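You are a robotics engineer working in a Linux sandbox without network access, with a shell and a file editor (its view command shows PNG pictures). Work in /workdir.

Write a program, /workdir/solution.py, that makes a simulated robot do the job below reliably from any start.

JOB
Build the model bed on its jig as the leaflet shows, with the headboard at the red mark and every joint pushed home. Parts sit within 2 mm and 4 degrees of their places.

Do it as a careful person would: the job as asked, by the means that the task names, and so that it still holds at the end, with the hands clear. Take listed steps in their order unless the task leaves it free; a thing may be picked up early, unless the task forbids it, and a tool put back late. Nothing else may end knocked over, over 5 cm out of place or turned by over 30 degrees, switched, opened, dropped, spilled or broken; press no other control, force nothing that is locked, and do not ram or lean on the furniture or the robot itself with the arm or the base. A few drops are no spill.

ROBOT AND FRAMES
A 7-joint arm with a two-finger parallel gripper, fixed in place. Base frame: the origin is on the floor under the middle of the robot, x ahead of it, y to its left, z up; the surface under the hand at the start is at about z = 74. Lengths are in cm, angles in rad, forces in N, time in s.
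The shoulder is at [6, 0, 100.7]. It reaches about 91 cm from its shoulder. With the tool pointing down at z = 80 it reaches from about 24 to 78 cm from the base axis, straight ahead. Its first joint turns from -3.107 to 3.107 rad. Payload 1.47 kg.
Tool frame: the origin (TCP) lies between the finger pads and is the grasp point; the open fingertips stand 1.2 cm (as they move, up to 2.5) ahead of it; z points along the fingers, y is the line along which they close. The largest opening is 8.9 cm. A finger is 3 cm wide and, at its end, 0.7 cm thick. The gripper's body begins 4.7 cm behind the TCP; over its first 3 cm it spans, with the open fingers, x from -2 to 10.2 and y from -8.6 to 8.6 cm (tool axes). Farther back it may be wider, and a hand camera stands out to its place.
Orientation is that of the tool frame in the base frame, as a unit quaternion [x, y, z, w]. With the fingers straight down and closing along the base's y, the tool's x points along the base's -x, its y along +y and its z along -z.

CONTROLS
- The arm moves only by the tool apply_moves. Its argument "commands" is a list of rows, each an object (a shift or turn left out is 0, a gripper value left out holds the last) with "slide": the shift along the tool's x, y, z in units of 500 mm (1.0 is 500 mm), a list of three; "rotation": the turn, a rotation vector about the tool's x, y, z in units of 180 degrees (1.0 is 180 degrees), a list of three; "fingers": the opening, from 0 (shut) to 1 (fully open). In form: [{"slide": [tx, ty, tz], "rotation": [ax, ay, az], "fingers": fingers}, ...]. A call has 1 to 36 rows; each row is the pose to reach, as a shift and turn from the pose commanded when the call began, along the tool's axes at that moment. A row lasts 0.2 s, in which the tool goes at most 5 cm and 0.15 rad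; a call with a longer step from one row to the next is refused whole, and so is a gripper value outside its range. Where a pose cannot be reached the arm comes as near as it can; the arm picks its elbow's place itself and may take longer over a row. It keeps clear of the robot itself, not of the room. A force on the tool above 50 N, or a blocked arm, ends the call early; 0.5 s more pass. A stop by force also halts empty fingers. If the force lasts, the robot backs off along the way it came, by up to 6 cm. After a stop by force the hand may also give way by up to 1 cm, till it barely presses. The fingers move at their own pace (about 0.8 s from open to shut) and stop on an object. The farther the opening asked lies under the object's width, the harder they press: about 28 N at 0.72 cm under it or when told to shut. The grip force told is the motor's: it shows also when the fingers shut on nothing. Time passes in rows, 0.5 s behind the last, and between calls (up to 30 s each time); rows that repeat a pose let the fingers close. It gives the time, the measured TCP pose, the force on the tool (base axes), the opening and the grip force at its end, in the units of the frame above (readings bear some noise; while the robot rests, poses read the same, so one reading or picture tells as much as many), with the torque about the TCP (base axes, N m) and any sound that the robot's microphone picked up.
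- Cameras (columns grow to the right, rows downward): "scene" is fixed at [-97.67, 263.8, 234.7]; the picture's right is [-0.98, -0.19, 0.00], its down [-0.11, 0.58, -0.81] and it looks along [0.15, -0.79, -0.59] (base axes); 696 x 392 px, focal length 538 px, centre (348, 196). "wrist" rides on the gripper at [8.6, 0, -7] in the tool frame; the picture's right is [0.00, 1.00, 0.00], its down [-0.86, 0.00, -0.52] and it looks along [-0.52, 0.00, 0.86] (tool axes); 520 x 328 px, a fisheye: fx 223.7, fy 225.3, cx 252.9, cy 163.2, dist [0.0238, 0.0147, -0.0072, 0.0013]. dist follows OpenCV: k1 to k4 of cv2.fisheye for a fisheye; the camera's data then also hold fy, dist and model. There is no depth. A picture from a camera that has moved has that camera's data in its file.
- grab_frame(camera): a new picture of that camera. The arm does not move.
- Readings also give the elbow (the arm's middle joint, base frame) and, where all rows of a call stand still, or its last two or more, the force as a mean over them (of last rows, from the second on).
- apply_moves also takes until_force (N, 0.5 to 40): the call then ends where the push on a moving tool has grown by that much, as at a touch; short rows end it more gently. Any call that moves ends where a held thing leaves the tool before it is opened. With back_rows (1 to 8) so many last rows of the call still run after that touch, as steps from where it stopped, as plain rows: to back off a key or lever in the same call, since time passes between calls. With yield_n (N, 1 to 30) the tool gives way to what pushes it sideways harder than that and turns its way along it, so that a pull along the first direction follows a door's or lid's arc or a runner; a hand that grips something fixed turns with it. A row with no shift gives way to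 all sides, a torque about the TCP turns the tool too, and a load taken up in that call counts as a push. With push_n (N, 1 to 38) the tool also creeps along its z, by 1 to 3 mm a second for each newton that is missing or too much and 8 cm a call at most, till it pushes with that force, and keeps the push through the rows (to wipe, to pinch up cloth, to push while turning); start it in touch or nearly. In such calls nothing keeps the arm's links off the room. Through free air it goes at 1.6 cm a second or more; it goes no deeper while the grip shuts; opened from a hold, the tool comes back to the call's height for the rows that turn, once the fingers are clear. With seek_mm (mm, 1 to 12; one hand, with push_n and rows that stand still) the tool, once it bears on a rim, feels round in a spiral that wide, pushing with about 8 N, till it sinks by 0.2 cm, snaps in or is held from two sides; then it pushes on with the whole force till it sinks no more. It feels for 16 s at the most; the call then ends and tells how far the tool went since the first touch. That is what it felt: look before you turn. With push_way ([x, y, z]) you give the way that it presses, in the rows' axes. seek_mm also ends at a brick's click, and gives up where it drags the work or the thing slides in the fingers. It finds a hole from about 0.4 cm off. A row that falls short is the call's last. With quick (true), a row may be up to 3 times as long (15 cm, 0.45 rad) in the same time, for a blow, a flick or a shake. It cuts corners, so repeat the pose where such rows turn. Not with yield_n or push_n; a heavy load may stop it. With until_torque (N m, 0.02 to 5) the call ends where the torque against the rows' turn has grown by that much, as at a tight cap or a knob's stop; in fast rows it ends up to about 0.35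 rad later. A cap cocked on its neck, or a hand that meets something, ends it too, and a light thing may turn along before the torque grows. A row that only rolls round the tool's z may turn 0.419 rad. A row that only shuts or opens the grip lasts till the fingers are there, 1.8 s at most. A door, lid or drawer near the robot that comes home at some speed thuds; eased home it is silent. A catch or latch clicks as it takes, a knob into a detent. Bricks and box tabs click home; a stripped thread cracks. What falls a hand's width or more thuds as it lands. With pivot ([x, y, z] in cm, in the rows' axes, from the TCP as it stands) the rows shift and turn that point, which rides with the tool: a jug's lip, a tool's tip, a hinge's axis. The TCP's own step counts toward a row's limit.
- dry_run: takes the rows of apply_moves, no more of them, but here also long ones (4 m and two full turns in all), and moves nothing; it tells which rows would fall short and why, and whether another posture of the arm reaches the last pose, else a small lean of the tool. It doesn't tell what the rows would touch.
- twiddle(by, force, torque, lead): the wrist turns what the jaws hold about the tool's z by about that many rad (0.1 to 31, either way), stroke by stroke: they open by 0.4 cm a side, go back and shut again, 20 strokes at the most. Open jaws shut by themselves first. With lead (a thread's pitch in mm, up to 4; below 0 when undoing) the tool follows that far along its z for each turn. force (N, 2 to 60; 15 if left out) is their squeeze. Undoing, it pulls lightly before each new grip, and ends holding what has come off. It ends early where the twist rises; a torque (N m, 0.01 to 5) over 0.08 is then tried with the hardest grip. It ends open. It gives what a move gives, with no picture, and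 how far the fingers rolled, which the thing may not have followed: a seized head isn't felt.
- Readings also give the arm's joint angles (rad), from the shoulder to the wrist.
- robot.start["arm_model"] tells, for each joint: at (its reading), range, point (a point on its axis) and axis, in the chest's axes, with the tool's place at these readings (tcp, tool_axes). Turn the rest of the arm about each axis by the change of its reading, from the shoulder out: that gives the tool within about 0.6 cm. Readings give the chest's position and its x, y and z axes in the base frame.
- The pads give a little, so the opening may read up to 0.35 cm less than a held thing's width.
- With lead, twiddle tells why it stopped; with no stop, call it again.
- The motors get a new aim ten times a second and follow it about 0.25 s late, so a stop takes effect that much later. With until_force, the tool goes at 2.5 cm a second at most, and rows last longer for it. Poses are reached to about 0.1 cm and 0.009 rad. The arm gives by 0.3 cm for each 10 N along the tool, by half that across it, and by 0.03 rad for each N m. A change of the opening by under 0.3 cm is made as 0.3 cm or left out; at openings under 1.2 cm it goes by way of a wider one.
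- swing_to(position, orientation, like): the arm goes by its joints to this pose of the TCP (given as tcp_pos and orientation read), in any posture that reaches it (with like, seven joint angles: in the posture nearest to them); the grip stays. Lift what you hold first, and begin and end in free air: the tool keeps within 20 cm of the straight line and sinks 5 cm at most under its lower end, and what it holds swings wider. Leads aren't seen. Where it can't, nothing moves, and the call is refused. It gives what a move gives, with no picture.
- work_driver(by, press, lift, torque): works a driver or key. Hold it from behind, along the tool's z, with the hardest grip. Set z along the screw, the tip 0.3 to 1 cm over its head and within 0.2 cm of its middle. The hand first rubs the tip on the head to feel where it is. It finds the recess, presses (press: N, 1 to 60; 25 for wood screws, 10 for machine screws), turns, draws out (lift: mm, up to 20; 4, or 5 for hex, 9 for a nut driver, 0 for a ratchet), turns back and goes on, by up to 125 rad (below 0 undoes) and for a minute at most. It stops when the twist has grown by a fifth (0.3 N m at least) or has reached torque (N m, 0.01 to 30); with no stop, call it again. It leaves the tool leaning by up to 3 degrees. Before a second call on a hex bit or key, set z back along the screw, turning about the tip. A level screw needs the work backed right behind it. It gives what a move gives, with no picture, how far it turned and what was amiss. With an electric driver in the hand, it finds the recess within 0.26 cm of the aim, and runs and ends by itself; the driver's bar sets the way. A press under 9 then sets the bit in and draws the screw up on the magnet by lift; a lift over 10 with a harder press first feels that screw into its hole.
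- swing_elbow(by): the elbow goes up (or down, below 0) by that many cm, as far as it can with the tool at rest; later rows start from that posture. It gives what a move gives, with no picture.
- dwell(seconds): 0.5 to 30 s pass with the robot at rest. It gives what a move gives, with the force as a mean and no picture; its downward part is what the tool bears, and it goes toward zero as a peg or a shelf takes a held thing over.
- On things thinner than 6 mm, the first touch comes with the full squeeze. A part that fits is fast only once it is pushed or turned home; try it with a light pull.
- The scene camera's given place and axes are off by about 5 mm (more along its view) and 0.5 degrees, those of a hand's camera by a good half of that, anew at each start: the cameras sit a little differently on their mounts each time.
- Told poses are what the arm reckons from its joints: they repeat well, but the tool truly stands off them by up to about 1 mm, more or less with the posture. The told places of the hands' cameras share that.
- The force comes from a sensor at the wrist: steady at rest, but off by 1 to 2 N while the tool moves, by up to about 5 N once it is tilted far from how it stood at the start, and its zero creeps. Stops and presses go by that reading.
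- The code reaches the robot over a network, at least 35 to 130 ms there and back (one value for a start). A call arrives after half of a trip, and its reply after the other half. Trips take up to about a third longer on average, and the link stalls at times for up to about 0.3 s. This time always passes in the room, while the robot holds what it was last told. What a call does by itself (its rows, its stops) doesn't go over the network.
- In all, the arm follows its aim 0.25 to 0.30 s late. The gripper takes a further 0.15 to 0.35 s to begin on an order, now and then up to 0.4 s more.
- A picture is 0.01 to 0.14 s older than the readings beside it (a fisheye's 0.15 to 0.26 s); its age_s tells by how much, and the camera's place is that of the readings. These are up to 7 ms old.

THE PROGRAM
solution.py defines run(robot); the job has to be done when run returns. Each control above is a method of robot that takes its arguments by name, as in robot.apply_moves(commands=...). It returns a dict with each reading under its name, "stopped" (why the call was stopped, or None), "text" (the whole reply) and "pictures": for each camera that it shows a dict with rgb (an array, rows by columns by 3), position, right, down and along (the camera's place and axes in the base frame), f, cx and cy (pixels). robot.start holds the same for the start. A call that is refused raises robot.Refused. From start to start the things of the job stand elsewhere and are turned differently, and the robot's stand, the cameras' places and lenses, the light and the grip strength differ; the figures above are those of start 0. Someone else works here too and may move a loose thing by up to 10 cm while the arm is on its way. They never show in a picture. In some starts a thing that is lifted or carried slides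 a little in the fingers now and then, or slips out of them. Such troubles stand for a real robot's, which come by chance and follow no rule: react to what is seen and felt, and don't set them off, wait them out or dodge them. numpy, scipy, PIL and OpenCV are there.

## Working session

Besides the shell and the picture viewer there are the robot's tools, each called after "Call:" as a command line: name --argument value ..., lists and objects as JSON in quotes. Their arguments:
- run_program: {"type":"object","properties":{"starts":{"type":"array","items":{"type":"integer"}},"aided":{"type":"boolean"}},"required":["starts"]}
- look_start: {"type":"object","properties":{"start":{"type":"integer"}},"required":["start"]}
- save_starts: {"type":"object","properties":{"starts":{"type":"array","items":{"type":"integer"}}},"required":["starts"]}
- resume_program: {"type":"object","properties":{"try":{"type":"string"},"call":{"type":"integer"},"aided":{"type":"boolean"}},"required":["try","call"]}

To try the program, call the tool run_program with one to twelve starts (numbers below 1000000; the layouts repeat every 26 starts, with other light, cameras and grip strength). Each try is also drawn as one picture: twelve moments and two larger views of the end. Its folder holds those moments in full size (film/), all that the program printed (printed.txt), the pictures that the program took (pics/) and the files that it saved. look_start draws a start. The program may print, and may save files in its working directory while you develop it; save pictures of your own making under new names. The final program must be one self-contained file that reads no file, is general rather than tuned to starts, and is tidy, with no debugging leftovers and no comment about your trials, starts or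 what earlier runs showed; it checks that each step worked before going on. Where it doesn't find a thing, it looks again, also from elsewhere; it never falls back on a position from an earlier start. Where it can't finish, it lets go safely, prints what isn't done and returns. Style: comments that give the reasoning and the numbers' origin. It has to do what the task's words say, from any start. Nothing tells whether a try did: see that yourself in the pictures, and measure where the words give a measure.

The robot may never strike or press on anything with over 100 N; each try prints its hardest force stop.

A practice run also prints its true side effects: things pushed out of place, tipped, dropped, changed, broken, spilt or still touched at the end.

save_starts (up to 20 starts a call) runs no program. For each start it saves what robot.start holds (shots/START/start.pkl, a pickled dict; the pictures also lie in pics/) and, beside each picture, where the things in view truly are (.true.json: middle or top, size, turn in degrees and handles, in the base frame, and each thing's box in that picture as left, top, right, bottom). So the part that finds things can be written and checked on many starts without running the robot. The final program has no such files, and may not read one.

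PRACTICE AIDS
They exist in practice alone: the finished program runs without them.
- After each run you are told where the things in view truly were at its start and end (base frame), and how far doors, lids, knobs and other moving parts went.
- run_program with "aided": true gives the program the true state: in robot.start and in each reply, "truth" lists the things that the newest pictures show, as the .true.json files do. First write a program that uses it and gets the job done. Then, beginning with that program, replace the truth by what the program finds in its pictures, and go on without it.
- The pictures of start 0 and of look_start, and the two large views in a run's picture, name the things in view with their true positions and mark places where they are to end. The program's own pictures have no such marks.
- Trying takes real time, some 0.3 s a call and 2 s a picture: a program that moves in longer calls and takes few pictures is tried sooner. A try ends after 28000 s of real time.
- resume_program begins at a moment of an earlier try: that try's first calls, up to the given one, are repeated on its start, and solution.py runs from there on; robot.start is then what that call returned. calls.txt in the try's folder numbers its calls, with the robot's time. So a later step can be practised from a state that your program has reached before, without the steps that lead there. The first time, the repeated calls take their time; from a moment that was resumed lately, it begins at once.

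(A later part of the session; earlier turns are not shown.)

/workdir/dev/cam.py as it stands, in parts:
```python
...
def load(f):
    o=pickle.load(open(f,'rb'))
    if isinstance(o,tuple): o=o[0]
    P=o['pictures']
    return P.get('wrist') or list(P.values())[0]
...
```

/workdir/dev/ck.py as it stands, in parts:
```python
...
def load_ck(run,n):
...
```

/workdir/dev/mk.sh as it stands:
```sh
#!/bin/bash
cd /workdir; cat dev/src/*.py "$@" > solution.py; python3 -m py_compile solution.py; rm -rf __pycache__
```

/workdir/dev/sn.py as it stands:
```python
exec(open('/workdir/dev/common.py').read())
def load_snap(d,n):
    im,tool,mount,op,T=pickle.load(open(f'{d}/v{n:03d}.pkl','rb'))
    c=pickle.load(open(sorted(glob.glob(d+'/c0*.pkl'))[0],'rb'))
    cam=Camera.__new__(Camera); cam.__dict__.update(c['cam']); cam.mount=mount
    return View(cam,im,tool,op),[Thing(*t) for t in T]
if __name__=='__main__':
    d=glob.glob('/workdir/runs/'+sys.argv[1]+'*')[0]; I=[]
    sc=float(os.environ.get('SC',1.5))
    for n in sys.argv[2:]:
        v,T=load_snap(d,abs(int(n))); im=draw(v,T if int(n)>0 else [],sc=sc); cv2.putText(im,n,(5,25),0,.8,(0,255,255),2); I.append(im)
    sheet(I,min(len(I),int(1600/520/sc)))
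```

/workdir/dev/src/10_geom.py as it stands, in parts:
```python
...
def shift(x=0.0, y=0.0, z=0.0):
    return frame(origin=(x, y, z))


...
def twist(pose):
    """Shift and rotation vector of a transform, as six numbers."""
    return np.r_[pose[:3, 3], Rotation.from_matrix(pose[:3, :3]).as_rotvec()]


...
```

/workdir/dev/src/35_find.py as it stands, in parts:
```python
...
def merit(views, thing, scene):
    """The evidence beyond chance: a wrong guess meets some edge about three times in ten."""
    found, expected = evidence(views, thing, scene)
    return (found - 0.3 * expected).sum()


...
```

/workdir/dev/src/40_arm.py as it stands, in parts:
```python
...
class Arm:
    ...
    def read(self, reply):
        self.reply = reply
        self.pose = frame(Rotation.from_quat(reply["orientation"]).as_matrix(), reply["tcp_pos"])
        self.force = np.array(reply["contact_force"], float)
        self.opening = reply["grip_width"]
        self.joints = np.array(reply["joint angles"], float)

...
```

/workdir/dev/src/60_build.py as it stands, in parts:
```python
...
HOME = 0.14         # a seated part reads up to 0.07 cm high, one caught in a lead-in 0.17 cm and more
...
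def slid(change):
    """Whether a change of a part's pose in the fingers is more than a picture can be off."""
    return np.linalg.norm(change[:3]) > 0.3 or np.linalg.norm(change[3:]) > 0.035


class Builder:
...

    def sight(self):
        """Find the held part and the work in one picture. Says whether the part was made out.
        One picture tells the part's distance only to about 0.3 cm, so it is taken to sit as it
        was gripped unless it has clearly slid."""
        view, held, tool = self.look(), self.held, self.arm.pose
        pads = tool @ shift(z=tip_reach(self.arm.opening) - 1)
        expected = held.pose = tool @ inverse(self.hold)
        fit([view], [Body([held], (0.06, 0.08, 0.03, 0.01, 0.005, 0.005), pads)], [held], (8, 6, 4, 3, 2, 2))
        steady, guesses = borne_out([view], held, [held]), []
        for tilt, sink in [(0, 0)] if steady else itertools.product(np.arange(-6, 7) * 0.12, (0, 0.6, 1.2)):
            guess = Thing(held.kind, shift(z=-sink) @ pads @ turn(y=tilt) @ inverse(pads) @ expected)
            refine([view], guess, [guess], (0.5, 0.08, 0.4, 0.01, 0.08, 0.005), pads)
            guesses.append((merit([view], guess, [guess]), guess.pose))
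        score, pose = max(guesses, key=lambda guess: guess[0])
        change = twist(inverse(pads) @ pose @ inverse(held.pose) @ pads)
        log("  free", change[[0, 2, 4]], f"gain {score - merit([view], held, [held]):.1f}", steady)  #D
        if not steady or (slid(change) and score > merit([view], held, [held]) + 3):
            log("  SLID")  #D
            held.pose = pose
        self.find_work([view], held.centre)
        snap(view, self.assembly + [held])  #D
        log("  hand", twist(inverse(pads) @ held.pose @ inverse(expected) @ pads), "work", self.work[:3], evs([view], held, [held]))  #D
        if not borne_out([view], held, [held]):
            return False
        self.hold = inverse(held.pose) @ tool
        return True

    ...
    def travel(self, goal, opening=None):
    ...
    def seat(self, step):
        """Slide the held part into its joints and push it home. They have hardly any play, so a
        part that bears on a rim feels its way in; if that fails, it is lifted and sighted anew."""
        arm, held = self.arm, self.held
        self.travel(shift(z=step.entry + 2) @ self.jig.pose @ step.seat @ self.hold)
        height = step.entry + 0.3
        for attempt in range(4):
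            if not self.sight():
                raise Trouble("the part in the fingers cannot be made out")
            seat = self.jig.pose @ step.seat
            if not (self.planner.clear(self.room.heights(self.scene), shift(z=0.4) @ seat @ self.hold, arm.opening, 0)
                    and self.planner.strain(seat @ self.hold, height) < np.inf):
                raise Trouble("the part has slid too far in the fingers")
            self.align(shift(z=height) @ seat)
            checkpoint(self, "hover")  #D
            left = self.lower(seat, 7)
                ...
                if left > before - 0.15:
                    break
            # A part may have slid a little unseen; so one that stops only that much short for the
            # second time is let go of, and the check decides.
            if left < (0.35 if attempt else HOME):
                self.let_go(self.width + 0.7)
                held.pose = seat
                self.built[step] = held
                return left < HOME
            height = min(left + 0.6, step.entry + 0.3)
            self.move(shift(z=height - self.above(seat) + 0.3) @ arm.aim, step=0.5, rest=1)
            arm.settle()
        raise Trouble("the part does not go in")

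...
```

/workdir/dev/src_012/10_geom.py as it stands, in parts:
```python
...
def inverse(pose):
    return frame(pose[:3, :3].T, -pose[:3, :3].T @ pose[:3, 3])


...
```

```bash
cd /workdir && cat dev/ck.py; ls shots/13 shots/13/pics; python3 -c "
import json
d=json.load(open('shots/13/pics/000_scene.true.json'))
print(d if not isinstance(d,(list,dict)) else '')
for t in (d['things'] if isinstance(d,dict) and 'things' in d else d): print(t)
" | cut -c1-220 | head -30; ls runs/020_start13 | head -20
```

```text
exec(open('/workdir/dev/common.py').read())
class FakeArm(Arm):
    def __init__(s,c):
        s.kinematics=Kinematics.__new__(Kinematics); s.kinematics.__dict__.update(c['kin']); s.read(c['reply']); s.aim=c['aim']
def load_ck(run,n):
    d=glob.glob('/workdir/runs/'+run)[0]
    c=pickle.load(open(f'{d}/c{n:04d}.pkl','rb'))
    b=Builder.__new__(Builder); T=lambda t:None if t is None else Thing(*t)
    b.jig=T(c['jig']); b.loose=[T(t) for t in c['loose']]; b.built={STEPS[i]:T(t) for i,t in enumerate(c['built'].values())} if any(',' in k for k in c['built']) else {next(q for q in STEPS if q.name==k):T(t) for k,t in c['built'].items()}; b.held=T(c['held']); b.hold=c['hold']
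    b.reseated=collections.Counter(); b.width=c.get('width'); b.lost_at=c.get('lost_at')
    b.arm=FakeArm(c); b.camera=Camera.__new__(Camera); b.camera.__dict__.update(c['cam']); b.surveyed=c['surveyed']
    b.room=Room.__new__(Room); b.room.__dict__.update(dict(np.load(d+'/room.npz'))); b.planner=Planner(b.arm,b.room,b.jig)
    return b
def changes(run,lim=0.5):
    d=glob.glob('/workdir/runs/'+run)[0]; prev=None
    for f in sorted(glob.glob(d+'/c0*.pkl')):
        c=pickle.load(open(f,'rb')); L=[Thing(*t) for t in c['loose']]
        if prev is not None:
            for t in L:
                same=[p for p in prev if p.kind==t.kind]
                if not same: print(f[-8:],'new',t.kind,t.centre); continue
                p=min(same,key=lambda p:np.linalg.norm(p.centre-t.centre))
                if np.linalg.norm(p.centre-t.centre)>lim:
                    gone=[q.centre for q in same if min(np.linalg.norm(q.centre-u.centre) for u in L if u.kind==t.kind)>lim]
                    print(f[-8:],t.kind,gone,'->',t.centre,twist(t.pose)[3:])
        prev=L
shots/13:
pics
start.pkl

shots/13/pics:
000_scene.json
000_scene.png
000_scene.true.json
000_wrist.json
000_wrist.png
000_wrist.true.json

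{'name': 'model leg', 'centre': [37.0, 46.4, 76.8], 'size': [3.2, 3.2, 5.6], 'yaw': 148.0, 'tilt': 0, 'foot_top_z': [74.0, 79.6], 'box': [148, 217, 161, 229]}
{'name': 'model leg', 'centre': [38.6, 33.0, 76.8], 'size': [3.2, 3.2, 5.6], 'yaw': 159.0, 'tilt': 0, 'foot_top_z': [74.0, 79.6], 'box': [149, 198, 162, 209]}
{'name': 'model leg', 'centre': [44.1, -14.1, 76.8], 'size': [3.2, 3.2, 5.6], 'yaw': 0.0, 'tilt': 0, 'foot_top_z': [74.0, 79.6], 'box': [152, 140, 162, 150]}
{'name': 'model leg', 'centre': [37.9, -23.6, 76.8], 'size': [3.2, 3.2, 5.6], 'yaw': 14.0, 'tilt': 0, 'foot_top_z': [74.0, 79.6], 'box': [165, 128, 174, 139]}
{'name': 'long side rail', 'centre': [37.2, 12.1, 75.3], 'size': [28.2, 1.2, 2.6], 'yaw': 82.0, 'tilt': 0, 'foot_top_z': [74.0, 76.6], 'box': [155, 157, 172, 197]}
{'name': 'long side rail', 'centre': [43.8, 16.0, 75.3], 'size': [28.2, 1.2, 2.6], 'yaw': -90.0, 'tilt': 0, 'foot_top_z': [74.0, 76.6], 'box': [145, 164, 156, 204]}
{'name': 'foot rail', 'centre': [57.4, -5.8, 75.3], 'size': [22.2, 1.2, 2.6], 'yaw': -4.0, 'tilt': 0, 'foot_top_z': [74.0, 76.6], 'box': [120, 155, 153, 162]}
{'name': 'notched head rail', 'centre': [58.6, 30.8, 75.3], 'size': [22.2, 1.2, 2.6], 'yaw': -179.0, 'tilt': 0, 'foot_top_z': [74.0, 76.6], 'box': [96, 202, 141, 212]}
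{'name': 'centre beam', 'centre': [59.5, -10.3, 74.7], 'size': [23.1, 1.2, 1.4], 'yaw': 2.0, 'tilt': 0, 'foot_top_z': [74.0, 75.4], 'box': [129, 151, 152, 157]}
{'name': 'model slat', 'centre': [62.5, -14.4, 74.5], 'size': [17.1, 1.6, 1.0], 'yaw': -2.0, 'tilt': 0, 'foot_top_z': [74.0, 75.0], 'box': [125, 148, 143, 152]}
{'name': 'model slat', 'centre': [61.2, -19.0, 74.5], 'size': [17.1, 1.6, 1.0], 'yaw': -3.0, 'tilt': 0, 'foot_top_z': [74.0, 75.0]}
{'name': 'model slat', 'centre': [59.6, -22.9, 74.5], 'size': [17.1, 1.6, 1.0], 'yaw': 1.0, 'tilt': 0, 'foot_top_z': [74.0, 75.0], 'box': [122, 138, 149, 144]}
{'name': 'model slat', 'centre': [60.5, -27.8, 74.5], 'size': [17.1, 1.6, 1.0], 'yaw': 1.0, 'tilt': 0, 'foot_top_z': [74.0, 75.0], 'box': [120, 133, 149, 139]}
{'name': 'model slat', 'centre': [56.4, 56.7, 74.5], 'size': [17.1, 1.6, 1.0], 'yaw': 2.0, 'tilt': 0, 'foot_top_z': [74.0, 75.0], 'box': [95, 243, 132, 253]}
{'name': 'forked post', 'centre': [43.1, 50.7, 75.0], 'size': [2.4, 2.0, 11.2], 'yaw': -6.0, 'tilt': 90, 'foot_top_z': [74.0, 76.0], 'box': [137, 223, 149, 244]}
{'name': 'forked post', 'centre': [43.0, -23.9, 75.0], 'size': [2.4, 2.0, 11.2], 'yaw': 0.0, 'tilt': 90, 'foot_top_z': [74.0, 76.0], 'box': [159, 129, 165, 144]}
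c0037.pkl
c0046.pkl
c0050.pkl
c0059.pkl
c0063.pkl
c0074.pkl
c0078.pkl
c0087.pkl
c0095.pkl
c0105.pkl
c0109.pkl
c0120.pkl
c0124.pkl
c0134.pkl
c0138.pkl
c0149.pkl
c0155.pkl
c0166.pkl
c0174.pkl
c0183.pkl
```

```bash
cd /workdir && cat > dev/t.py <<'E'
exec(open('/workdir/dev/ck.py').read())
b=load_ck('020_start13',155)
for t in b.loose:
    if t.kind in('beam','slat'): print(t.kind,t.centre)
print(b.jig.centre)
E
python3 dev/t.py; sed -n 150,175p runs/020_start13/log.txt | cut -c1-260; cat dev/zoom.py dev/common.py
```

```text
beam [ 59.951 -10.299  74.491]
slat [ 62.505 -14.458  74.301]
slat [56.443 56.771 74.307]
slat [ 60.571 -27.829  74.328]
slat [ 61.178 -19.045  74.315]
slat [ 59.684 -22.938  74.326]
[58.86  12.48  74.737]
  align 2 [-0.128  0.005  0.072  0.002  0.007 -0.005]
   <checkpoint hover call 166>
  lower stopped in row 11: [-0.137  0.008  0.378 -0.     0.013 -0.007] [0.2 0.  0.9]
  EASE wiggle [-0.08  -0.107  0.332 -0.006  0.007 -0.002] [-1.2 -0.4  6.7] 291.8 None
  lower stopped in row 3:  [-0.109 -0.087  0.332 -0.006  0.007 -0.002] [-0.1 -0.4  0.5]
  EASE feel_round [ 0.308  0.174 -0.612 -0.005 -0.037 -0.01 ] [ 0.3 -0.2  1.1] 298.3 stopped in row 3: it sank and bears again, or is held from two sides; the commanded pose is now the measured one
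  lower stopped in row 3:  [ 0.307  0.164 -0.612 -0.005 -0.037 -0.01 ] [ 0.3 -0.3  0.8]
   [v36 call 174]
  measure beam 1 [-0.042  0.065 -0.149] 0.007 ev 135/153 4/4
slat 1 302.4
   <checkpoint step call 174>
  see slat True ev 105/114 10/10
   [v37 call 176]
 pick slat cost 0.1 tilt 0.00 moved [ 0.038 -0.025  0.001] None w 1.61 27.7 [-0.002  0.016  0.015]
  free [-0.001 -0.011 -0.004] gain 0.3 True
   [v38 call 180]
  hand [-0.024  0.037  0.002 -0.    -0.     0.003] work [-0.078 -0.068  0.08 ] ev 40/42 5/5
  free [-0.001  0.04   0.009] gain 3.7 True
   [v39 call 182]
  hand [ 0.013 -0.01  -0.001  0.     0.     0.001] work [-0.092 -0.031  0.053] ev 36/42 5/5
  align 1 [ 0.047  0.033 -0.01   0.002  0.002 -0.002]
   <checkpoint hover call 183>
  lower stopped in row 7:  [-0.033 -0.013 -0.1    0.    -0.002  0.006] [-0.1 -0.2  0.8]
   [v40 call 187]
  measure slat 1 [ 0.021 -0.01  -0.088] 0.006 ev 100/114 10/10
slat 2 322.3
# zoom.py run:n:idx ... -> crop round the end of thing idx nearest the camera
exec(open('/workdir/dev/sn.py').read().split("if __name__")[0])
I=[]
for a in sys.argv[1:]:
    run,n,i=a.split(':'); v,T=load_snap('/workdir/runs/'+run,int(n)); t=T[int(i)]
    E=[t.centre+s*t.lengthwise*t.shape.size.max()/2 for s in(-1,1)]; e=min(E,key=lambda e:np.linalg.norm(e-v.pose[:3,3]))
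    c=v.pixels(e)*4; f=lambda im:cv2.getRectSubPix(im,(300,360),tuple(c.tolist()))
    I.append(np.vstack([f(draw(v,[t],T,sc=4)),f(draw(v,[],T,sc=4))]))
sheet(I,len(I))
import glob,pickle,json,time,sys,os
for f in sorted(glob.glob('/workdir/dev/src/*.py')): exec(compile(open(f).read(),f,'exec'))
log=print; snap=checkpoint=dump=lambda *a:None
def evs(views,t,scene):
    f,e=evidence(views,t,scene); return f'ev {f[0]:.0f}/{e[0]:.0f} {f[1]:.0f}/{e[1]:.0f}'
np.set_printoptions(precision=3,suppress=True,linewidth=170)
def toolof(r): return frame(Rotation.from_quat(r['orientation']).as_matrix(),r['tcp_pos'])
def load_survey(s,run='*'):
    D=pickle.load(open(sorted(glob.glob(f'/workdir/runs/{run}_start{s}/survey.pkl'))[-1],'rb'))
    if isinstance(D[0][0],dict):
        cam=Camera(D[0][0],toolof(D[0][1]))
        return cam,[View(cam,p['rgb'],toolof(r),r['grip_width']) for p,r in D]
    d=sorted(glob.glob(f'/workdir/runs/{run}_start{s}/survey.pkl'))[-1][:-11]
    c=pickle.load(open(sorted(glob.glob(d+'/c0*.pkl'))[0],'rb'))
    cam=Camera.__new__(Camera); cam.__dict__.update(c['cam'])
    return cam,[View(cam,im,tool,8.88) for im,tool in D]
def draw(v,things,scene=None,sc=2,mask=False,col=(255,0,0)):
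    im=v.image[...,::-1].clip(0,255).astype(np.uint8).copy()
    if mask: im[~v.free]=im[~v.free]//2+np.array([0,90,0],np.uint8)
    im=cv2.resize(im,None,fx=sc,fy=sc,interpolation=cv2.INTER_CUBIC)
    for t in things:
        P,_=sightings(v,t,scene or things)
        for u in (v.pixels(P)+.5)*sc-.5: cv2.circle(im,tuple(np.round(u*16).astype(int)),10,col,-1,cv2.LINE_AA,4)
    return im
def sheet(T,n,f='/workdir/dev/a.png'):
    T=list(T)
    while len(T)%n: T.append(T[0]*0)
    cv2.imwrite(f,np.vstack([np.hstack(T[i:i+n]) for i in range(0,len(T),n)]))
NM={'model leg':'leg','long side rail':'side rail','foot rail':'foot rail','notched head rail':'head rail','centre beam':'beam','model slat':'slat','forked post':'post','cherry plank':'cherry plank','dark plank':'dark plank'}
def truth(s):
    T={}
    for c in ('scene','wrist'):
        for q in json.load(open(f'/workdir/shots/{s}/pics/000_{c}.true.json'))['things']: T[tuple(q['centre'])]=q
    return list(T.values())
def errs(s,F):
    E=[]
    for q in truth(s):
        c=[f for f in F if f.kind==NM.get(q['name'])]
        if not c: continue
        f=min(c,key=lambda f:np.linalg.norm(f.centre-q['centre']))
        E.append(f.centre-q['centre'])
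    return np.mean(E,0),np.std(E,0)
```

```bash
cd /workdir && grep -B6 "DROP" runs/0*/log.txt | grep "pick\|DROP" | cut -c1-260; ls runs | tr '\n' ' '; du -sh runs
```

```text
runs/012_start5/log.txt- pick leg cost 0.8 moved [ 0.096  0.15  -0.009] None w 3.18 27.5
runs/012_start5/log.txt:  DROP stopped in row 23: the held thing left the tool; the commanded pose is now the measured one 0.0 [74.2  -0.41 87.8 ]
runs/012_start8/log.txt:  DROP None 8.89 [55.17 -4.16 88.51]
runs/015_start1/log.txt- pick leg cost 0.1 tilt 0.00 moved [-0.005  0.008 -0.001] None w 3.2 28.5 [ 0.051 -0.058 -0.013]
runs/015_start1/log.txt:  DROP leg stopped in row 7: the held thing left the tool; the commanded pose is now the measured one 0.0 [47.8  -7.43 87.99] 79.1
runs/015_start5/log.txt- pick side rail cost 1.5 tilt 0.15 moved [-0.011  0.045 -0.004] None w 1.18 27.4 [ 0.012 -0.027  0.019]
runs/015_start5/log.txt:  DROP side rail stopped in row 6: the held thing left the tool; the commanded pose is now the measured one 0.0 [49.03 10.2  86.98] 182.0
runs/015_start5/log.txt- pick slat cost 0.1 tilt 0.00 moved [-0.054  0.038 -0.   ] None w 1.59 28.3 [ 0.046 -0.021 -0.015]
runs/015_start5/log.txt:  DROP slat stopped in row 13: the held thing left the tool; the commanded pose is now the measured one 0.0 [69.01 -0.4  86.42] 335.0
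002_start1 003_start0 004_start0 005_start0 006_start0 007_start0 008_start0 009_start0 009_start1 009_start2 009_start3 009_start4 009_start5 009_start6 009_start7 009_start8 009_start9 010_start0 011_start0 012_start1 012_start10 012_start11 012_start4 012_start5 012_start8 013_start4 014_start4 015_start1 015_start10 015_start12 015_start4 015_start5 015_start8 016_start1 017_start1 017_start10 017_start12 017_start4 017_start5 017_start8 018_start12 019_start12 020_start12 020_start13 020_start14 020_start6 020_start7 020_start9 2.4G	runs
```

```bash
cd /workdir && python3 - <<'E'
p='dev/src/60_build.py'; s=open(p).read()
s=s.replace('''    def sight(self):
        """Find the held part and the work in one picture. Says whether the part was made out.
        One picture tells the part's distance only to about 0.3 cm, so it is taken to sit as it
        was gripped unless it has clearly slid."""''','''    def sight(self, doubt=12):
        """Find the held part and the work in one picture. Says whether the part was made out.
        One picture tells the part's distance only to about 0.4 cm, and a wrong pose can gain up to
        10 edge points by chance; so the part is taken to have slid only if that gains over doubt."""''')
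s=s.replace("score > merit([view], held, [held]) + 3):","score > merit([view], held, [held]) + doubt):")
s=s.replace('''        arm, held = self.arm, self.held
        self.travel(shift(z=step.entry + 2) @ self.jig.pose @ step.seat @ self.hold)
        height = step.entry + 0.3
        for attempt in range(4):
            if not self.sight():''','''        arm, held, gripped = self.arm, self.held, self.hold
        self.travel(shift(z=step.entry + 2) @ self.jig.pose @ step.seat @ self.hold)
        height = step.entry + 0.3
        for attempt in range(4):
            # Once the part has failed to go in, a slide is no longer unlikely.
            if not (self.sight(doubt=3) if attempt else self.sight()):''')
s=s.replace('''                return left < HOME
''','''                return abs(left) < HOME and not slid(twist(inverse(gripped) @ self.hold))
''')
s=s.replace('''        part that bears on a rim feels its way in; if that fails, it is lifted and sighted anew."""''','''        part that bears on a rim feels its way in; if that fails, it is lifted and sighted anew.
        Says whether the part was felt to stop at just the depth of its seat."""''')
open(p,'w').write(s)
E
cat runs/020_*/log.txt | grep -B1 -A0 "^   \[v" | grep lower | awk -F'[][]' '{print $2}' | awk '{print $3}' | sort -n | tr '\n' ' '; dev/mk.sh dev/dbg.py
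```

```text
-0.612 -0.193 -0.15 -0.145 -0.143 -0.133 -0.121 -0.118 -0.117 -0.116 -0.112 -0.112 -0.112 -0.107 -0.104 -0.1 -0.094 -0.094 -0.093 -0.092 -0.09 -0.088 -0.088 -0.087 -0.086 -0.08 -0.079 -0.075 -0.075 -0.075 -0.072 -0.072 -0.072 -0.072 -0.07 -0.067 -0.066 -0.064 -0.064 -0.062 -0.062 -0.061 -0.061 -0.058 -0.058 -0.057 -0.054 -0.054 -0.052 -0.052 -0.051 -0.05 -0.049 -0.048 -0.048 -0.047 -0.047 -0.046 -0.045 -0.045 -0.043 -0.041 -0.041 -0.04 -0.039 -0.039 -0.038 -0.038 -0.036 -0.034 -0.034 -0.034 -0.032 -0.031 -0.03 -0.029 -0.028 -0.027 -0.027 -0.025 -0.023 -0.022 -0.018 -0.017 -0.014 -0.014 -0.012 -0.01 -0.01 -0.01 -0.009 -0.009 -0.006 -0.005 -0.002 0.001 0.002 0.004 0.005 0.007 0.008 0.009 0.01 0.012 0.014 0.017 0.018 0.018 0.02 0.028 0.028 0.033 0.033 0.039 0.045 0.047 0.07 0.075 0.076 0.094 
```

Call:
run_program --starts '[15,16,17,18,19,3]'

```text
start 15: the program ran to its end; ended at 917 s after 521 calls; force stops 0; side effects: none; picture: runs/021_start15/film.png
truly, at the start (base frame, cm): model leg middle [45.7, 32.3, 76.8], turned 45.0 degrees; model leg middle [38.7, 33.4, 76.8], turned -128.0 degrees; model leg middle [32.9, -26.3, 76.8], turned -21.0 degrees; model leg middle [34.6, -14.7, 76.8], turned -82.0 degrees; long side rail middle [34.7, 4.4, 75.3], turned 90.0 degrees; long side rail middle [38.3, 5.9, 75.3], turned -91.0 degrees; foot rail middle [54.6, -11.1, 75.3], turned 0.0 degrees; notched head rail middle [52.4, 27.2, 75.3], turned 178.0 degrees; centre beam middle [54.2, -15.4, 74.7], turned 0.0 degrees; model slat middle [61.0, -21.5, 74.5], turned 0.0 degrees; model slat middle [56.1, -25.9, 74.5], turned 0.0 degrees; model slat middle [60.3, -30.0, 74.5], turned 4.0 degrees; model slat middle [58.5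, -35.3, 74.5], turned 9.0 degrees; model slat middle [54.5, 50.9, 74.5], turned -2.0 degrees; forked post middle [38.7, 47.3, 75.0], turned -8.0 degrees; forked post middle [40.1, -29.1, 75.0], turned 16.0 degrees
truly, at the end (base frame, cm): model leg middle [62.3, -4.0, 77.8], turned -180.0 degrees; model leg middle [45.3, -4.0, 77.8], turned 0.0 degrees; model leg middle [45.3, 19.0, 77.8], turned -90.0 degrees; long side rail middle [62.3, 7.5, 79.3], turned 90.0 degrees; long side rail middle [45.3, 7.6, 79.3], turned -90.0 degrees; foot rail middle [53.9, -4.0, 79.3], turned 0.0 degrees; notched head rail middle [53.8, 19.0, 79.3], turned 180.0 degrees; centre beam middle [53.8, 7.5, 79.3], turned 90.0 degrees; model slat middle [53.9, -0.1, 80.5], turned 0.0 degrees; model slat middle [53.8, 3.7, 80.5], turned 0.0 degrees; model slat middle [53.8, 7.5, 80.5], turned 0.0 degrees; model slat middle [53.8, 11.3, 80.5], turned 0.0 degrees; model slat middle [53.8, 15.2, 80.5], turned 0.0 degrees; forked post middle [48.3, 19.0, 83.8], turned -90.0 degrees; forked post middle [59.3, 19.0, 83.8], turned 90.0 degrees; cherry plank middle [32.8, 32.8, 75.2], turned -81.0 degrees
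head rail: a part slipped out of the fingers
left post: the part has slid in the fingers
plank 2: the part has slid too far in the fingers
plank 2: the part has slid in the fingers
plank 2: the part has slid too far in the fingers
plank 2: the part has slid too far in the fingers
plank 2: the part has slid too far in the fingers
plank 2: the part has slid too far in the fingers
plank 2: the part has slid too far in the fingers
plank 2: the part has slid in the fingers
plank 2: the part has slid too far in the fingers
plank 2: the part has slid too far in the fingers
plank 2: the part has slid too far in the fingers
plank 2: the part has slid too far in the fingers
Not done: plank 2, plank 3, cap

start 16: the program ran to its end; ended at 710 s after 406 calls; force stops 0; side effects: none; picture: runs/021_start16/film.png
truly, at the start (base frame, cm): model leg middle [48.7, 36.2, 76.8], turned 133.0 degrees; model leg middle [43.1, 43.9, 76.8], turned -160.0 degrees; model leg middle [44.2, -12.3, 76.8], turned -142.0 degrees; model leg middle [67.8, -24.3, 76.8], turned 172.0 degrees; long side rail middle [43.7, 16.0, 75.3], turned 86.0 degrees; long side rail middle [50.2, 10.1, 75.3], turned -89.0 degrees; foot rail middle [68.5, -5.3, 75.3], turned 3.0 degrees; notched head rail middle [62.1, 30.5, 75.3], turned -176.0 degrees; centre beam middle [69.5, -10.3, 74.7], turned 5.0 degrees; model slat middle [62.3, -14.9, 74.5], turned -4.0 degrees; model slat middle [60.9, -19.0, 74.5], turned 1.0 degrees; model slat middle [56.0, -32.0, 74.5], turned 1.0 degrees; model slat middle [75.5, -29.9, 74.5], turned -2.0 degrees; model slat middle [60.8, 57.1, 74.5], turned -1.0 degrees; forked post middle [48.5, 50.4, 75.0], turned 0.0 degrees; forked post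 middle [44.8, -22.1, 75.0], turned -5.0 degrees
truly, at the end (base frame, cm): model leg middle [72.3, 1.0, 77.8], turned 90.0 degrees; model leg middle [55.3, 1.0, 77.8], turned -180.0 degrees; model leg middle [55.3, 24.0, 77.8], turned -90.0 degrees; model leg middle [72.3, 24.0, 77.8], turned -180.0 degrees; long side rail middle [72.4, 12.5, 79.3], turned 90.0 degrees; long side rail middle [55.4, 12.5, 79.3], turned -90.0 degrees; foot rail middle [63.9, 1.0, 79.3], turned 0.0 degrees; notched head rail middle [63.9, 24.0, 79.3], turned 180.0 degrees; centre beam middle [63.9, 12.5, 79.3], turned 90.0 degrees; model slat middle [63.8, 4.9, 80.5], turned 0.0 degrees; model slat middle [63.8, 8.7, 80.5], turned 0.0 degrees; model slat middle [63.8, 12.5, 80.5], turned 0.0 degrees; model slat middle [63.9, 16.3, 80.5], turned 0.0 degrees; model slat middle [63.8, 20.1, 80.5], turned 0.0 degrees; forked post middle [58.4, 24.0, 83.8], turned -90.0 degrees; forked post middle [69.4, 24.0, 83.8], turned 90.0 degrees
The bed is built.

start 17: the program ran to its end; ended at 3875 s after 1243 calls; force stops 0; side effects: none; picture: runs/021_start17/film.png
truly, at the start (base frame, cm): model leg middle [41.2, 36.5, 76.8], turned -57.0 degrees; model leg middle [36.9, 44.5, 76.8], turned -97.0 degrees; model leg middle [46.6, -2.2, 76.8], turned 6.0 degrees; model leg middle [42.3, -9.1, 76.8], turned -156.0 degrees; long side rail middle [37.1, 9.9, 75.3], turned 85.0 degrees; long side rail middle [43.9, 18.4, 75.3], turned -85.0 degrees; foot rail middle [47.2, -24.9, 75.3], turned 88.0 degrees; notched head rail middle [58.1, 37.3, 75.3], turned -180.0 degrees; centre beam middle [64.9, -3.3, 74.7], turned 0.0 degrees; model slat middle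 [60.8, -10.3, 74.5], turned -7.0 degrees; model slat middle [60.7, -15.3, 74.5], turned -2.0 degrees; model slat middle [60.9, -19.0, 74.5], turned -1.0 degrees; model slat middle [70.3, -23.2, 74.5], turned 3.0 degrees; model slat middle [56.4, 60.2, 74.5], turned 3.0 degrees; forked post middle [39.1, 56.3, 75.0], turned 25.0 degrees; forked post middle [39.2, -19.5, 75.0], turned -16.0 degrees
truly, at the end (base frame, cm): model leg middle [67.3, 29.1, 77.8], turned -90.0 degrees; model leg middle [50.3, 6.1, 77.8], turned 180.0 degrees; model leg middle [67.3, 6.1, 77.8], turned 0.0 degrees; model leg middle [50.3, 29.1, 77.8], turned -180.0 degrees; long side rail middle [67.4, 17.6, 79.3], turned 90.0 degrees; long side rail middle [50.4, 17.6, 79.3], turned -90.0 degrees; foot rail middle [58.8, 6.1, 79.3], turned 0.0 degrees; notched head rail middle [58.9, 29.1, 79.3], turned -180.0 degrees; centre beam middle [71.4, 0.0, 74.6], turned 5.0 degrees; model slat middle [60.8, -10.3, 74.5], turned -7.0 degrees; model slat middle [60.7, -15.3, 74.5], turned -2.0 degrees; model slat middle [60.9, -19.0, 74.5], turned -1.0 degrees; model slat middle [70.3, -23.2, 74.5], turned 3.0 degrees; model slat middle [56.4, 60.2, 74.5], turned 3.0 degrees; forked post middle [39.1, 56.3, 75.0], turned 25.0 degrees; forked post middle [39.2, -19.5, 75.0], turned -16.0 degrees
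centre beam: a part slipped out of the fingers
centre beam: the beam cannot be gripped
centre beam: the beam cannot be gripped
centre beam: the beam cannot be gripped
centre beam: the beam cannot be gripped
centre beam: the beam cannot be gripped
centre beam: the beam cannot be gripped
centre beam: the beam cannot be gripped
centre beam: the beam cannot be gripped
centre beam: the beam cannot be gripped
centre beam: the beam cannot be gripped
centre beam: the beam cannot be gripped
Not done: centre beam, slat 1, slat 2, slat 3, slat 4, slat 5, right post, left post, plank 1, plank 2, plank 3, cap

start 18: the program ran to its end; ended at 276 s after 139 calls; force stops 0; side effects: none; picture: runs/021_start18/film.png
truly, at the start (base frame, cm): model leg middle [42.4, 32.7, 76.8], turned -178.0 degrees; model leg middle [35.8, 46.7, 76.8], turned -27.0 degrees; model leg middle [35.7, -8.5, 76.8], turned 100.0 degrees; model leg middle [37.6, -18.3, 76.8], turned -175.0 degrees; long side rail middle [36.0, 17.0, 75.3], turned 90.0 degrees; long side rail middle [42.8, 10.2, 75.3], turned -96.0 degrees; foot rail middle [60.6, -1.2, 75.3], turned 4.0 degrees; notched head rail middle [60.9, 35.2, 75.3], turned 180.0 degrees; centre beam middle [59.8, -5.7, 74.7], turned 4.0 degrees; model slat middle [62.6, -11.2, 74.5], turned 2.0 degrees; model slat middle [59.2, -15.8, 74.5], turned -3.0 degrees; model slat middle [60.4, -19.4, 74.5], turned 0.0 degrees; model slat middle [59.5, -23.2, 74.5], turned -179.0 degrees; model slat middle [61.0, 60.0, 74.5], turned -174.0 degrees; forked post middle [43.5, 49.7, 75.0], turned 7.0 degrees; forked post middle [45.1, -14.9, 75.0], turned 30.0 degrees
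truly, at the end (base frame, cm): model leg middle [50.3, 29.0, 77.8], turned -180.0 degrees; model leg middle [67.3, 6.0, 77.8], turned -90.0 degrees; model leg middle [67.3, 29.0, 77.8], turned 90.0 degrees; model leg middle [50.3, 6.1, 77.8], turned -180.0 degrees; long side rail middle [67.3, 17.5, 79.3], turned 90.0 degrees; long side rail middle [39.6, 10.7, 74.6], turned -96.0 degrees; foot rail middle [60.6, -1.2, 75.3], turned 4.0 degrees; notched head rail middle [60.9, 35.2, 75.3], turned 180.0 degrees; centre beam middle [59.8, -5.7, 74.7], turned 4.0 degrees; model slat middle [62.6, -11.2, 74.5], turned 2.0 degrees; model slat middle [59.2, -15.8, 74.5], turned -3.0 degrees; model slat middle [60.4, -19.4, 74.5], turned 0.0 degrees; model slat middle [59.5, -23.2, 74.5], turned -179.0 degrees; model slat middle [61.0, 60.0, 74.5], turned -174.0 degrees; forked post middle [43.5, 49.7, 75.0], turned 7.0 degrees; forked post middle [45.1, -14.9, 75.0], turned 30.0 degrees
left side rail: a part slipped out of the fingers
left side rail: the side rail cannot be gripped
left side rail: the side rail cannot be gripped
left side rail: the side rail cannot be gripped
left side rail: the side rail cannot be gripped
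left side rail: the side rail cannot be gripped
left side rail: the side rail cannot be gripped
left side rail: the side rail cannot be gripped
left side rail: the side rail cannot be gripped
left side rail: the side rail cannot be gripped
left side rail: the side rail cannot be gripped
left side rail: the side rail cannot be gripped
Not done: left side rail, foot rail, head rail, centre beam, slat 1, slat 2, slat 3, slat 4, slat 5, right post, left post, plank 1, plank 2, plank 3, cap

start 19: the program ran to its end; ended at 771 s after 433 calls; force stops 0; side effects: none; picture: runs/021_start19/film.png
truly, at the start (base frame, cm): model leg middle [34.8, 38.0, 76.8], turned 141.0 degrees; model leg middle [59.4, 29.5, 76.8], turned 8.0 degrees; model leg middle [32.6, -26.8, 76.8], turned -127.0 degrees; model leg middle [32.9, -16.5, 76.8], turned -127.0 degrees; long side rail middle [32.2, 13.5, 75.3], turned 89.0 degrees; long side rail middle [36.9, 3.6, 75.3], turned -85.0 degrees; foot rail middle [57.3, -5.8, 75.3], turned 2.0 degrees; notched head rail middle [51.5, 33.7, 75.3], turned 0.0 degrees; centre beam middle [53.7, -10.6, 74.7], turned 1.0 degrees; model slat middle [55.9, -15.5, 74.5], turned 6.0 degrees; model slat middle [56.2, -21.0, 74.5], turned -1.0 degrees; model slat middle [54.3, -24.4, 74.5], turned 1.0 degrees; model slat middle [68.7, -28.9, 74.5], turned 180.0 degrees; model slat middle [53.4, 55.8, 74.5], turned -170.0 degrees; forked post middle [34.9, 49.0, 75.0], turned 8.0 degrees; forked post middle [39.8, -24.4, 75.0], turned -14.0 degrees
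truly, at the end (base frame, cm): model leg middle [62.3, 1.0, 77.8], turned 90.0 degrees; model leg middle [45.3, 24.1, 77.8], turned -90.0 degrees; model leg middle [45.3, 1.1, 77.8], turned -90.0 degrees; model leg middle [62.3, 24.1, 77.8], turned -90.0 degrees; long side rail middle [62.3, 12.6, 79.3], turned 90.0 degrees; long side rail middle [45.3, 12.6, 79.3], turned -90.0 degrees; foot rail middle [53.8, 1.1, 79.3], turned 0.0 degrees; notched head rail middle [53.9, 24.1, 79.3], turned -180.0 degrees; centre beam middle [53.8, 12.6, 79.3], turned 90.0 degrees; model slat middle [53.9, 5.0, 80.5], turned 0.0 degrees; model slat middle [53.8, 16.4, 80.5], turned 0.0 degrees; model slat middle [53.9, 12.6, 80.5], turned 0.0 degrees; model slat middle [53.9, 8.8, 80.5], turned -180.0 degrees; model slat middle [53.8, 20.2, 80.5], turned 180.0 degrees; forked post middle [48.4, 24.1, 83.8], turned -90.0 degrees; forked post middle [59.4, 24.1, 83.8], turned 90.0 degrees
slat 3: the grip missed
slat 3: the grip missed
slat 3: the grip missed
The bed is built.

start 3: the program ran to its end; ended at 846 s after 493 calls; force stops 0; side effects: none; picture: runs/021_start3/film.png
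truly, at the start (base frame, cm): model leg middle [40.5, 48.9, 76.8], turned 18.0 degrees; model leg middle [41.9, 57.9, 76.8], turned -22.0 degrees; model leg middle [48.8, -0.2, 76.8], turned 123.0 degrees; model leg middle [46.8, -6.0, 76.8], turned -171.0 degrees; long side rail middle [41.7, 24.3, 75.3], turned 93.0 degrees; long side rail middle [46.2, 18.2, 75.3], turned -87.0 degrees; foot rail middle [64.3, -0.3, 75.3], turned -3.0 degrees; notched head rail middle [60.9, 36.1, 75.3], turned 177.0 degrees; centre beam middle [63.7, -6.5, 74.7], turned -1.0 degrees; model slat middle [67.2, -9.9, 74.5], turned 0.0 degrees; model slat middle [72.8, -15.5, 74.5], turned -3.0 degrees; model slat middle [70.5, -20.1, 74.5], turned -1.0 degrees; model slat middle [77.2, -25.0, 74.5], turned 9.0 degrees; model slat middle [64.5, 60.9, 74.5], turned -179.0 degrees; forked post middle [48.0, 57.4, 75.0], turned -10.0 degrees; forked post middle [44.7, -18.9, 75.0], turned -10.0 degrees
truly, at the end (base frame, cm): model leg middle [55.3, 29.0, 77.8], turned 0.0 degrees; model leg middle [72.3, 6.1, 77.8], turned -90.0 degrees; model leg middle [55.3, 6.0, 77.8], turned 90.0 degrees; model leg middle [72.3, 29.0, 77.8], turned -180.0 degrees; long side rail middle [72.4, 17.5, 79.3], turned 90.0 degrees; long side rail middle [55.4, 17.5, 79.3], turned -90.0 degrees; foot rail middle [63.9, 6.0, 79.3], turned 0.0 degrees; notched head rail middle [63.9, 29.0, 79.3], turned -180.0 degrees; centre beam middle [63.9, 17.6, 79.3], turned 90.0 degrees; model slat middle [63.9, 9.9, 80.5], turned 0.0 degrees; model slat middle [63.8, 13.7, 80.5], turned 0.0 degrees; model slat middle [63.9, 17.5, 80.5], turned 0.0 degrees; model slat middle [63.9, 21.3, 80.5], turned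 0.0 degrees; model slat middle [63.9, 25.1, 80.5], turned -180.0 degrees; forked post middle [58.4, 29.1, 83.8], turned -90.0 degrees; forked post middle [69.4, 29.1, 83.8], turned 90.0 degrees
slat 5: the grip missed
slat 5: the grip missed
slat 5: the grip missed
slat 5: the grip missed
slat 5: the fingers have no room
The bed is built.
```

```bash
cd /workdir; F='grep -v "^   \[v\|checkpoint"'; grep -A40 "^left side rail" runs/021_start18/log.txt | grep -v "checkpoint" | cut -c1-200 | head -34; echo ======; grep -A60 "^centre beam" runs/021_start17/log.txt | grep -v "checkpoint\|^   \[v" | cut -c1-200 | head -40
```

```text
left side rail 214.4
  see side rail True ev 201/227 42/46
   [v26 call 122]
 pick side rail cost 0.2 tilt 0.00 moved [-0.005  0.022  0.004] None w 1.2 27.7 [ 0.012 -0.01  -0.002]
  free [-0.008 -0.017 -0.007] gain 3.0 True
   [v27 call 126]
  hand [-0.034  0.022 -0.014  0.003 -0.001  0.   ] work [ 0.05  -0.034  0.015] ev 77/99 15/19
  DROP side rail stopped in row 4: the held thing left the tool; the commanded pose is now the measured one 0.0 [43.74 11.08 84.59] 227.4
 TROUBLE a part slipped out of the fingers
left side rail 228.8
   [v28 call 130]
   [v29 call 132]
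   [v30 call 134]
   [v31 call 136]
   [v32 call 138]
  measure leg 3 [ 0.016  0.027 -0.01 ] 0.005 ev 124/151 34/36
  measure leg 5 [0.003 0.021 0.028] 0.010 ev 266/385 147/189
 find again [43.754 11.058 82.814] []
left side rail 244.2
 TROUBLE the side rail cannot be gripped
left side rail 244.2
 TROUBLE the side rail cannot be gripped
left side rail 244.2
 TROUBLE the side rail cannot be gripped
left side rail 244.2
 TROUBLE the side rail cannot be gripped
left side rail 244.2
 TROUBLE the side rail cannot be gripped
left side rail 244.2
 TROUBLE the side rail cannot be gripped
left side rail 244.2
 TROUBLE the side rail cannot be gripped
left side rail 244.2
 TROUBLE the side rail cannot be gripped
======
centre beam 272.4
  see beam True ev 144/153 8/8
 pick beam cost 0.5 tilt 0.15 moved [-0.032  0.023 -0.   ] None w 1.2 24.3 [ 0.012 -0.045  0.002]
  free [ 0.108  0.078 -0.004] gain 2.4 True
  hand [-0.003  0.076  0.005 -0.001 -0.001  0.001] work [-0.041  0.023  0.027] ev 47/50 0/0
  DROP beam stopped in row 8: the held thing left the tool; the commanded pose is now the measured one 0.0 [63.3   5.23 85.54] 284.4
 TROUBLE a part slipped out of the fingers
centre beam 285.8
  measure foot rail 5 [0.006 0.015 0.012] 0.004 ev 564/732 64/79
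 find again [62.269  4.472 83.347] []
centre beam 300.0
 drag beam [4.619 1.913 0.   ] stopped in row 5: th [ 0.049 -0.016  0.115]
  measure foot rail 5 [ 0.013  0.023 -0.01 ] 0.004 ev 501/657 58/82
 find again [64.675 -1.106 74.507] []
 drag beam [-0.574 -1.386  0.   ] stopped in row 6: th [ 0.056 -0.009  0.074]
  SWING [62.18  9.47 88.47] [54.385  0.792 89.566] [ 0.897  0.272 -0.695  2.243  0.412  0.213 -0.199]
  measure foot rail 5 [0.013 0.003 0.053] 0.007 ev 405/538 38/54
 find again [69.453  0.82  74.507] []
 drag beam [1.061 1.061 0.   ] stopped in row 5: th [ 0.029 -0.004  0.087]
  measure foot rail 5 [0.003 0.018 0.001] 0.003 ev 405/566 56/76
 find again [68.83  -0.836 74.504] []
 drag beam [-1.061 -1.061  0.   ] stopped in row 5: th [ 0.027 -0.039  0.095]
  measure foot rail 5 [-0.001  0.009 -0.012] 0.003 ev 392/503 46/64
 find again [69.989  0.344 74.507] []
 drag beam [1.061 1.061 0.   ] stopped in row 5: th [-0.017 -0.096  0.081]
  measure foot rail 5 [ 0.011  0.021 -0.017] 0.001 ev 416/566 55/73
 find again [68.806 -0.815 74.501] []
 drag beam [-1.061 -1.061  0.   ] stopped in row 5: th [-0.011 -0.02   0.073]
  measure foot rail 5 [-0.004  0.011 -0.013] 0.002 ev 392/505 42/57
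 find again [70.016  0.484 74.509] []
 TROUBLE the beam cannot be gripped
centre beam 634.9
 drag beam [1.061 1.061 0.   ] stopped in row 5: th [0.021 0.069 0.079]
  measure foot rail 5 [ 0.015  0.035 -0.025] 0.004 ev 425/574 57/76
 find again [68.688 -0.72  74.502] []
 drag beam [-1.061 -1.061  0.   ] stopped in row 6: th [0.074 0.1   0.098]
  measure foot rail 5 [ 0.005  0.025 -0.027] 0.001 ev 401/505 46/62
 find again [69.961  0.454 74.503] []
 drag beam [0.574 1.386 0.   ] stopped in row 5: th [0.017 0.032 0.13 ]
  measure foot rail 5 [ 0.01   0.016 -0.005] 0.005 ev 413/567 56/74
```

```bash
cd /workdir && grep -A60 "^plank 1" runs/021_start15/log.txt | grep -v "checkpoint" | cut -c1-200 | head -62; grep -B8 -A12 DROP runs/021_start15/log.txt | cut -c1-200
```

```text
plank 1 579.5
  see cherry plank True ev 128/161 17/20
   [v82 call 337]
 pick cherry plank cost 0.3 tilt 0.15 moved [-0.039  0.074 -0.003] None w 1.19 27.9 [ 0.008 -0.01  -0.004]
  free [-0.003 -0.015 -0.014] gain 1.9 True
   [v83 call 341]
  hand [-0.     0.021  0.001 -0.001 -0.    -0.001] work [-0.005 -0.081  0.046] ev 56/66 5/5
  free [ 0.015 -0.036  0.002] gain 0.0 True
   [v84 call 343]
  hand [ 0.004 -0.008 -0.002  0.001  0.     0.001] work [-0.028  0.027  0.032] ev 54/66 5/5
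  align 1 [-0.014  0.012  0.037 -0.006  0.003 -0.   ]
  lower stopped in row 36: [ 0.003  0.032 -0.073 -0.006  0.001 -0.   ] [ 0.8 -0.4  1.1]
   [v85 call 348]
  measure cherry plank 1 [-0.01  -0.001 -0.005] 0.013 ev 131/177 12/13
plank 2 605.5
 drag dark plank [1.148 2.772 0.   ] stopped in row 6: th [-0.006 -0.009  0.078]
   [v86 call 356]
   [v87 call 358]
   [v88 call 360]
   [v89 call 362]
   [v90 call 364]
  measure cherry plank 5 [0.005 0.009 0.017] 0.003 ev 428/525 102/140
  measure slat 5 [-0.057  0.023  0.006] 0.009 ev 327/375 25/32
  measure slat 5 [-0.027  0.037  0.041] 0.013 ev 466/592 31/40
  measure slat 4 [0.028 0.029 0.037] 0.008 ev 472/513 24/36
  measure slat 3 [0.017 0.    0.005] 0.013 ev 366/419 16/24
 find again [51.973 23.326 75.113] []
  see dark plank True ev 107/120 40/65
   [v91 call 366]
 pick dark plank cost 8.8 tilt 1.05 moved [-0.078  0.009 -0.001] None w 2.42 27.9 [ 0.02  -0.032  0.003]
  free [ 0.064 -0.179 -0.004] gain 5.7 True
   [v92 call 370]
  hand [-0.034  0.034 -0.017  0.001  0.    -0.   ] work [-0.02  -0.078  0.01 ] ev 70/77 28/44
  free [ 0.033 -0.119 -0.   ] gain 6.0 True
   [v93 call 372]
  hand [-0.002  0.01  -0.006  0.001  0.001 -0.   ] work [ 0.041 -0.041  0.005] ev 74/77 24/44
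  lower stopped in row 5:  [-0.01   0.021  0.042  0.004 -0.003 -0.001] [0.8 0.4 2.5]
  see dark plank True ev 88/100 12/14
   [v94 call 378]
 pick dark plank cost 5.0 tilt 0.75 moved [-0.016 -0.01   0.003] None w 1.19 27.9 [ 0.05   0.019 -0.029]
  free [ 0.042 -0.084 -0.005] gain 0.9 True
   [v95 call 382]
  hand [-0.027 -0.017 -0.006 -0.003  0.    -0.001] work [-0.011  0.04   0.028] ev 106/121 9/11
  free [-0.086  0.125  0.013] gain 2.3 True
   [v96 call 384]
  hand [ 0.017  0.019  0.006  0.    -0.    -0.001] work [0.033 0.018 0.049] ev 83/119 5/11
 TROUBLE the part has slid too far in the fingers
plank 2 682.3
  free [ 0.057  0.012 -0.073] gain 24.7 True
  SLID
   [v97 call 386]
  hand [ 0.044 -0.004  0.015 -0.003 -0.074 -0.001] work [0.009 0.025 0.023] ev 110/131 7/11
 TROUBLE the part has slid in the fingers
plank 2 687.0
  free [ 0.052 -0.057 -0.018] gain 6.1 True
   [v98 call 388]
head rail 266.1
   <checkpoint step call 146>
  see head rail True ev 138/160 24/34
   [v29 call 148]
 pick head rail cost 0.1 tilt 0.00 moved [ 0.006 -0.022 -0.001] None w 1.19 28.7 [-0.047  0.088  0.077]
  free [-0.025  0.028 -0.004] gain 2.4 True
   [v30 call 152]
  hand [-0.043 -0.054 -0.001  0.001 -0.    -0.002] work [-0.002 -0.071  0.054] ev 43/52 17/20
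  DROP head rail stopped in row 5: the held thing left the tool; the commanded pose is now the measured one 0.0 [52.75 24.91 85.79] 277.6
 TROUBLE a part slipped out of the fingers
head rail 279.0
   <checkpoint step call 154>
   [v31 call 156]
   [v32 call 158]
   [v33 call 160]
   [v34 call 162]
   [v35 call 164]
 find again [52.753 24.88  83.922] []
head rail 292.7
   <checkpoint step call 164>
  see head rail True ev 134/160 25/34
```

```bash
cd /workdir && cat dev/sn.py; python3 dev/sn.py 021_start18 29 32; cp dev/a.png dev/b.png;  python3 dev/sn.py 021_start15 86 90 95 96
```

```text
exec(open('/workdir/dev/common.py').read())
def load_snap(d,n):
    im,tool,mount,op,T=pickle.load(open(f'{d}/v{n:03d}.pkl','rb'))
    c=pickle.load(open(sorted(glob.glob(d+'/c0*.pkl'))[0],'rb'))
    cam=Camera.__new__(Camera); cam.__dict__.update(c['cam']); cam.mount=mount
    return View(cam,im,tool,op),[Thing(*t) for t in T]
if __name__=='__main__':
    d=glob.glob('/workdir/runs/'+sys.argv[1]+'*')[0]; I=[]
    sc=float(os.environ.get('SC',1.5))
    for n in sys.argv[2:]:
        v,T=load_snap(d,abs(int(n))); im=draw(v,T if int(n)>0 else [],sc=sc); cv2.putText(im,n,(5,25),0,.8,(0,255,255),2); I.append(im)
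    sheet(I,min(len(I),int(1600/520/sc)))
```

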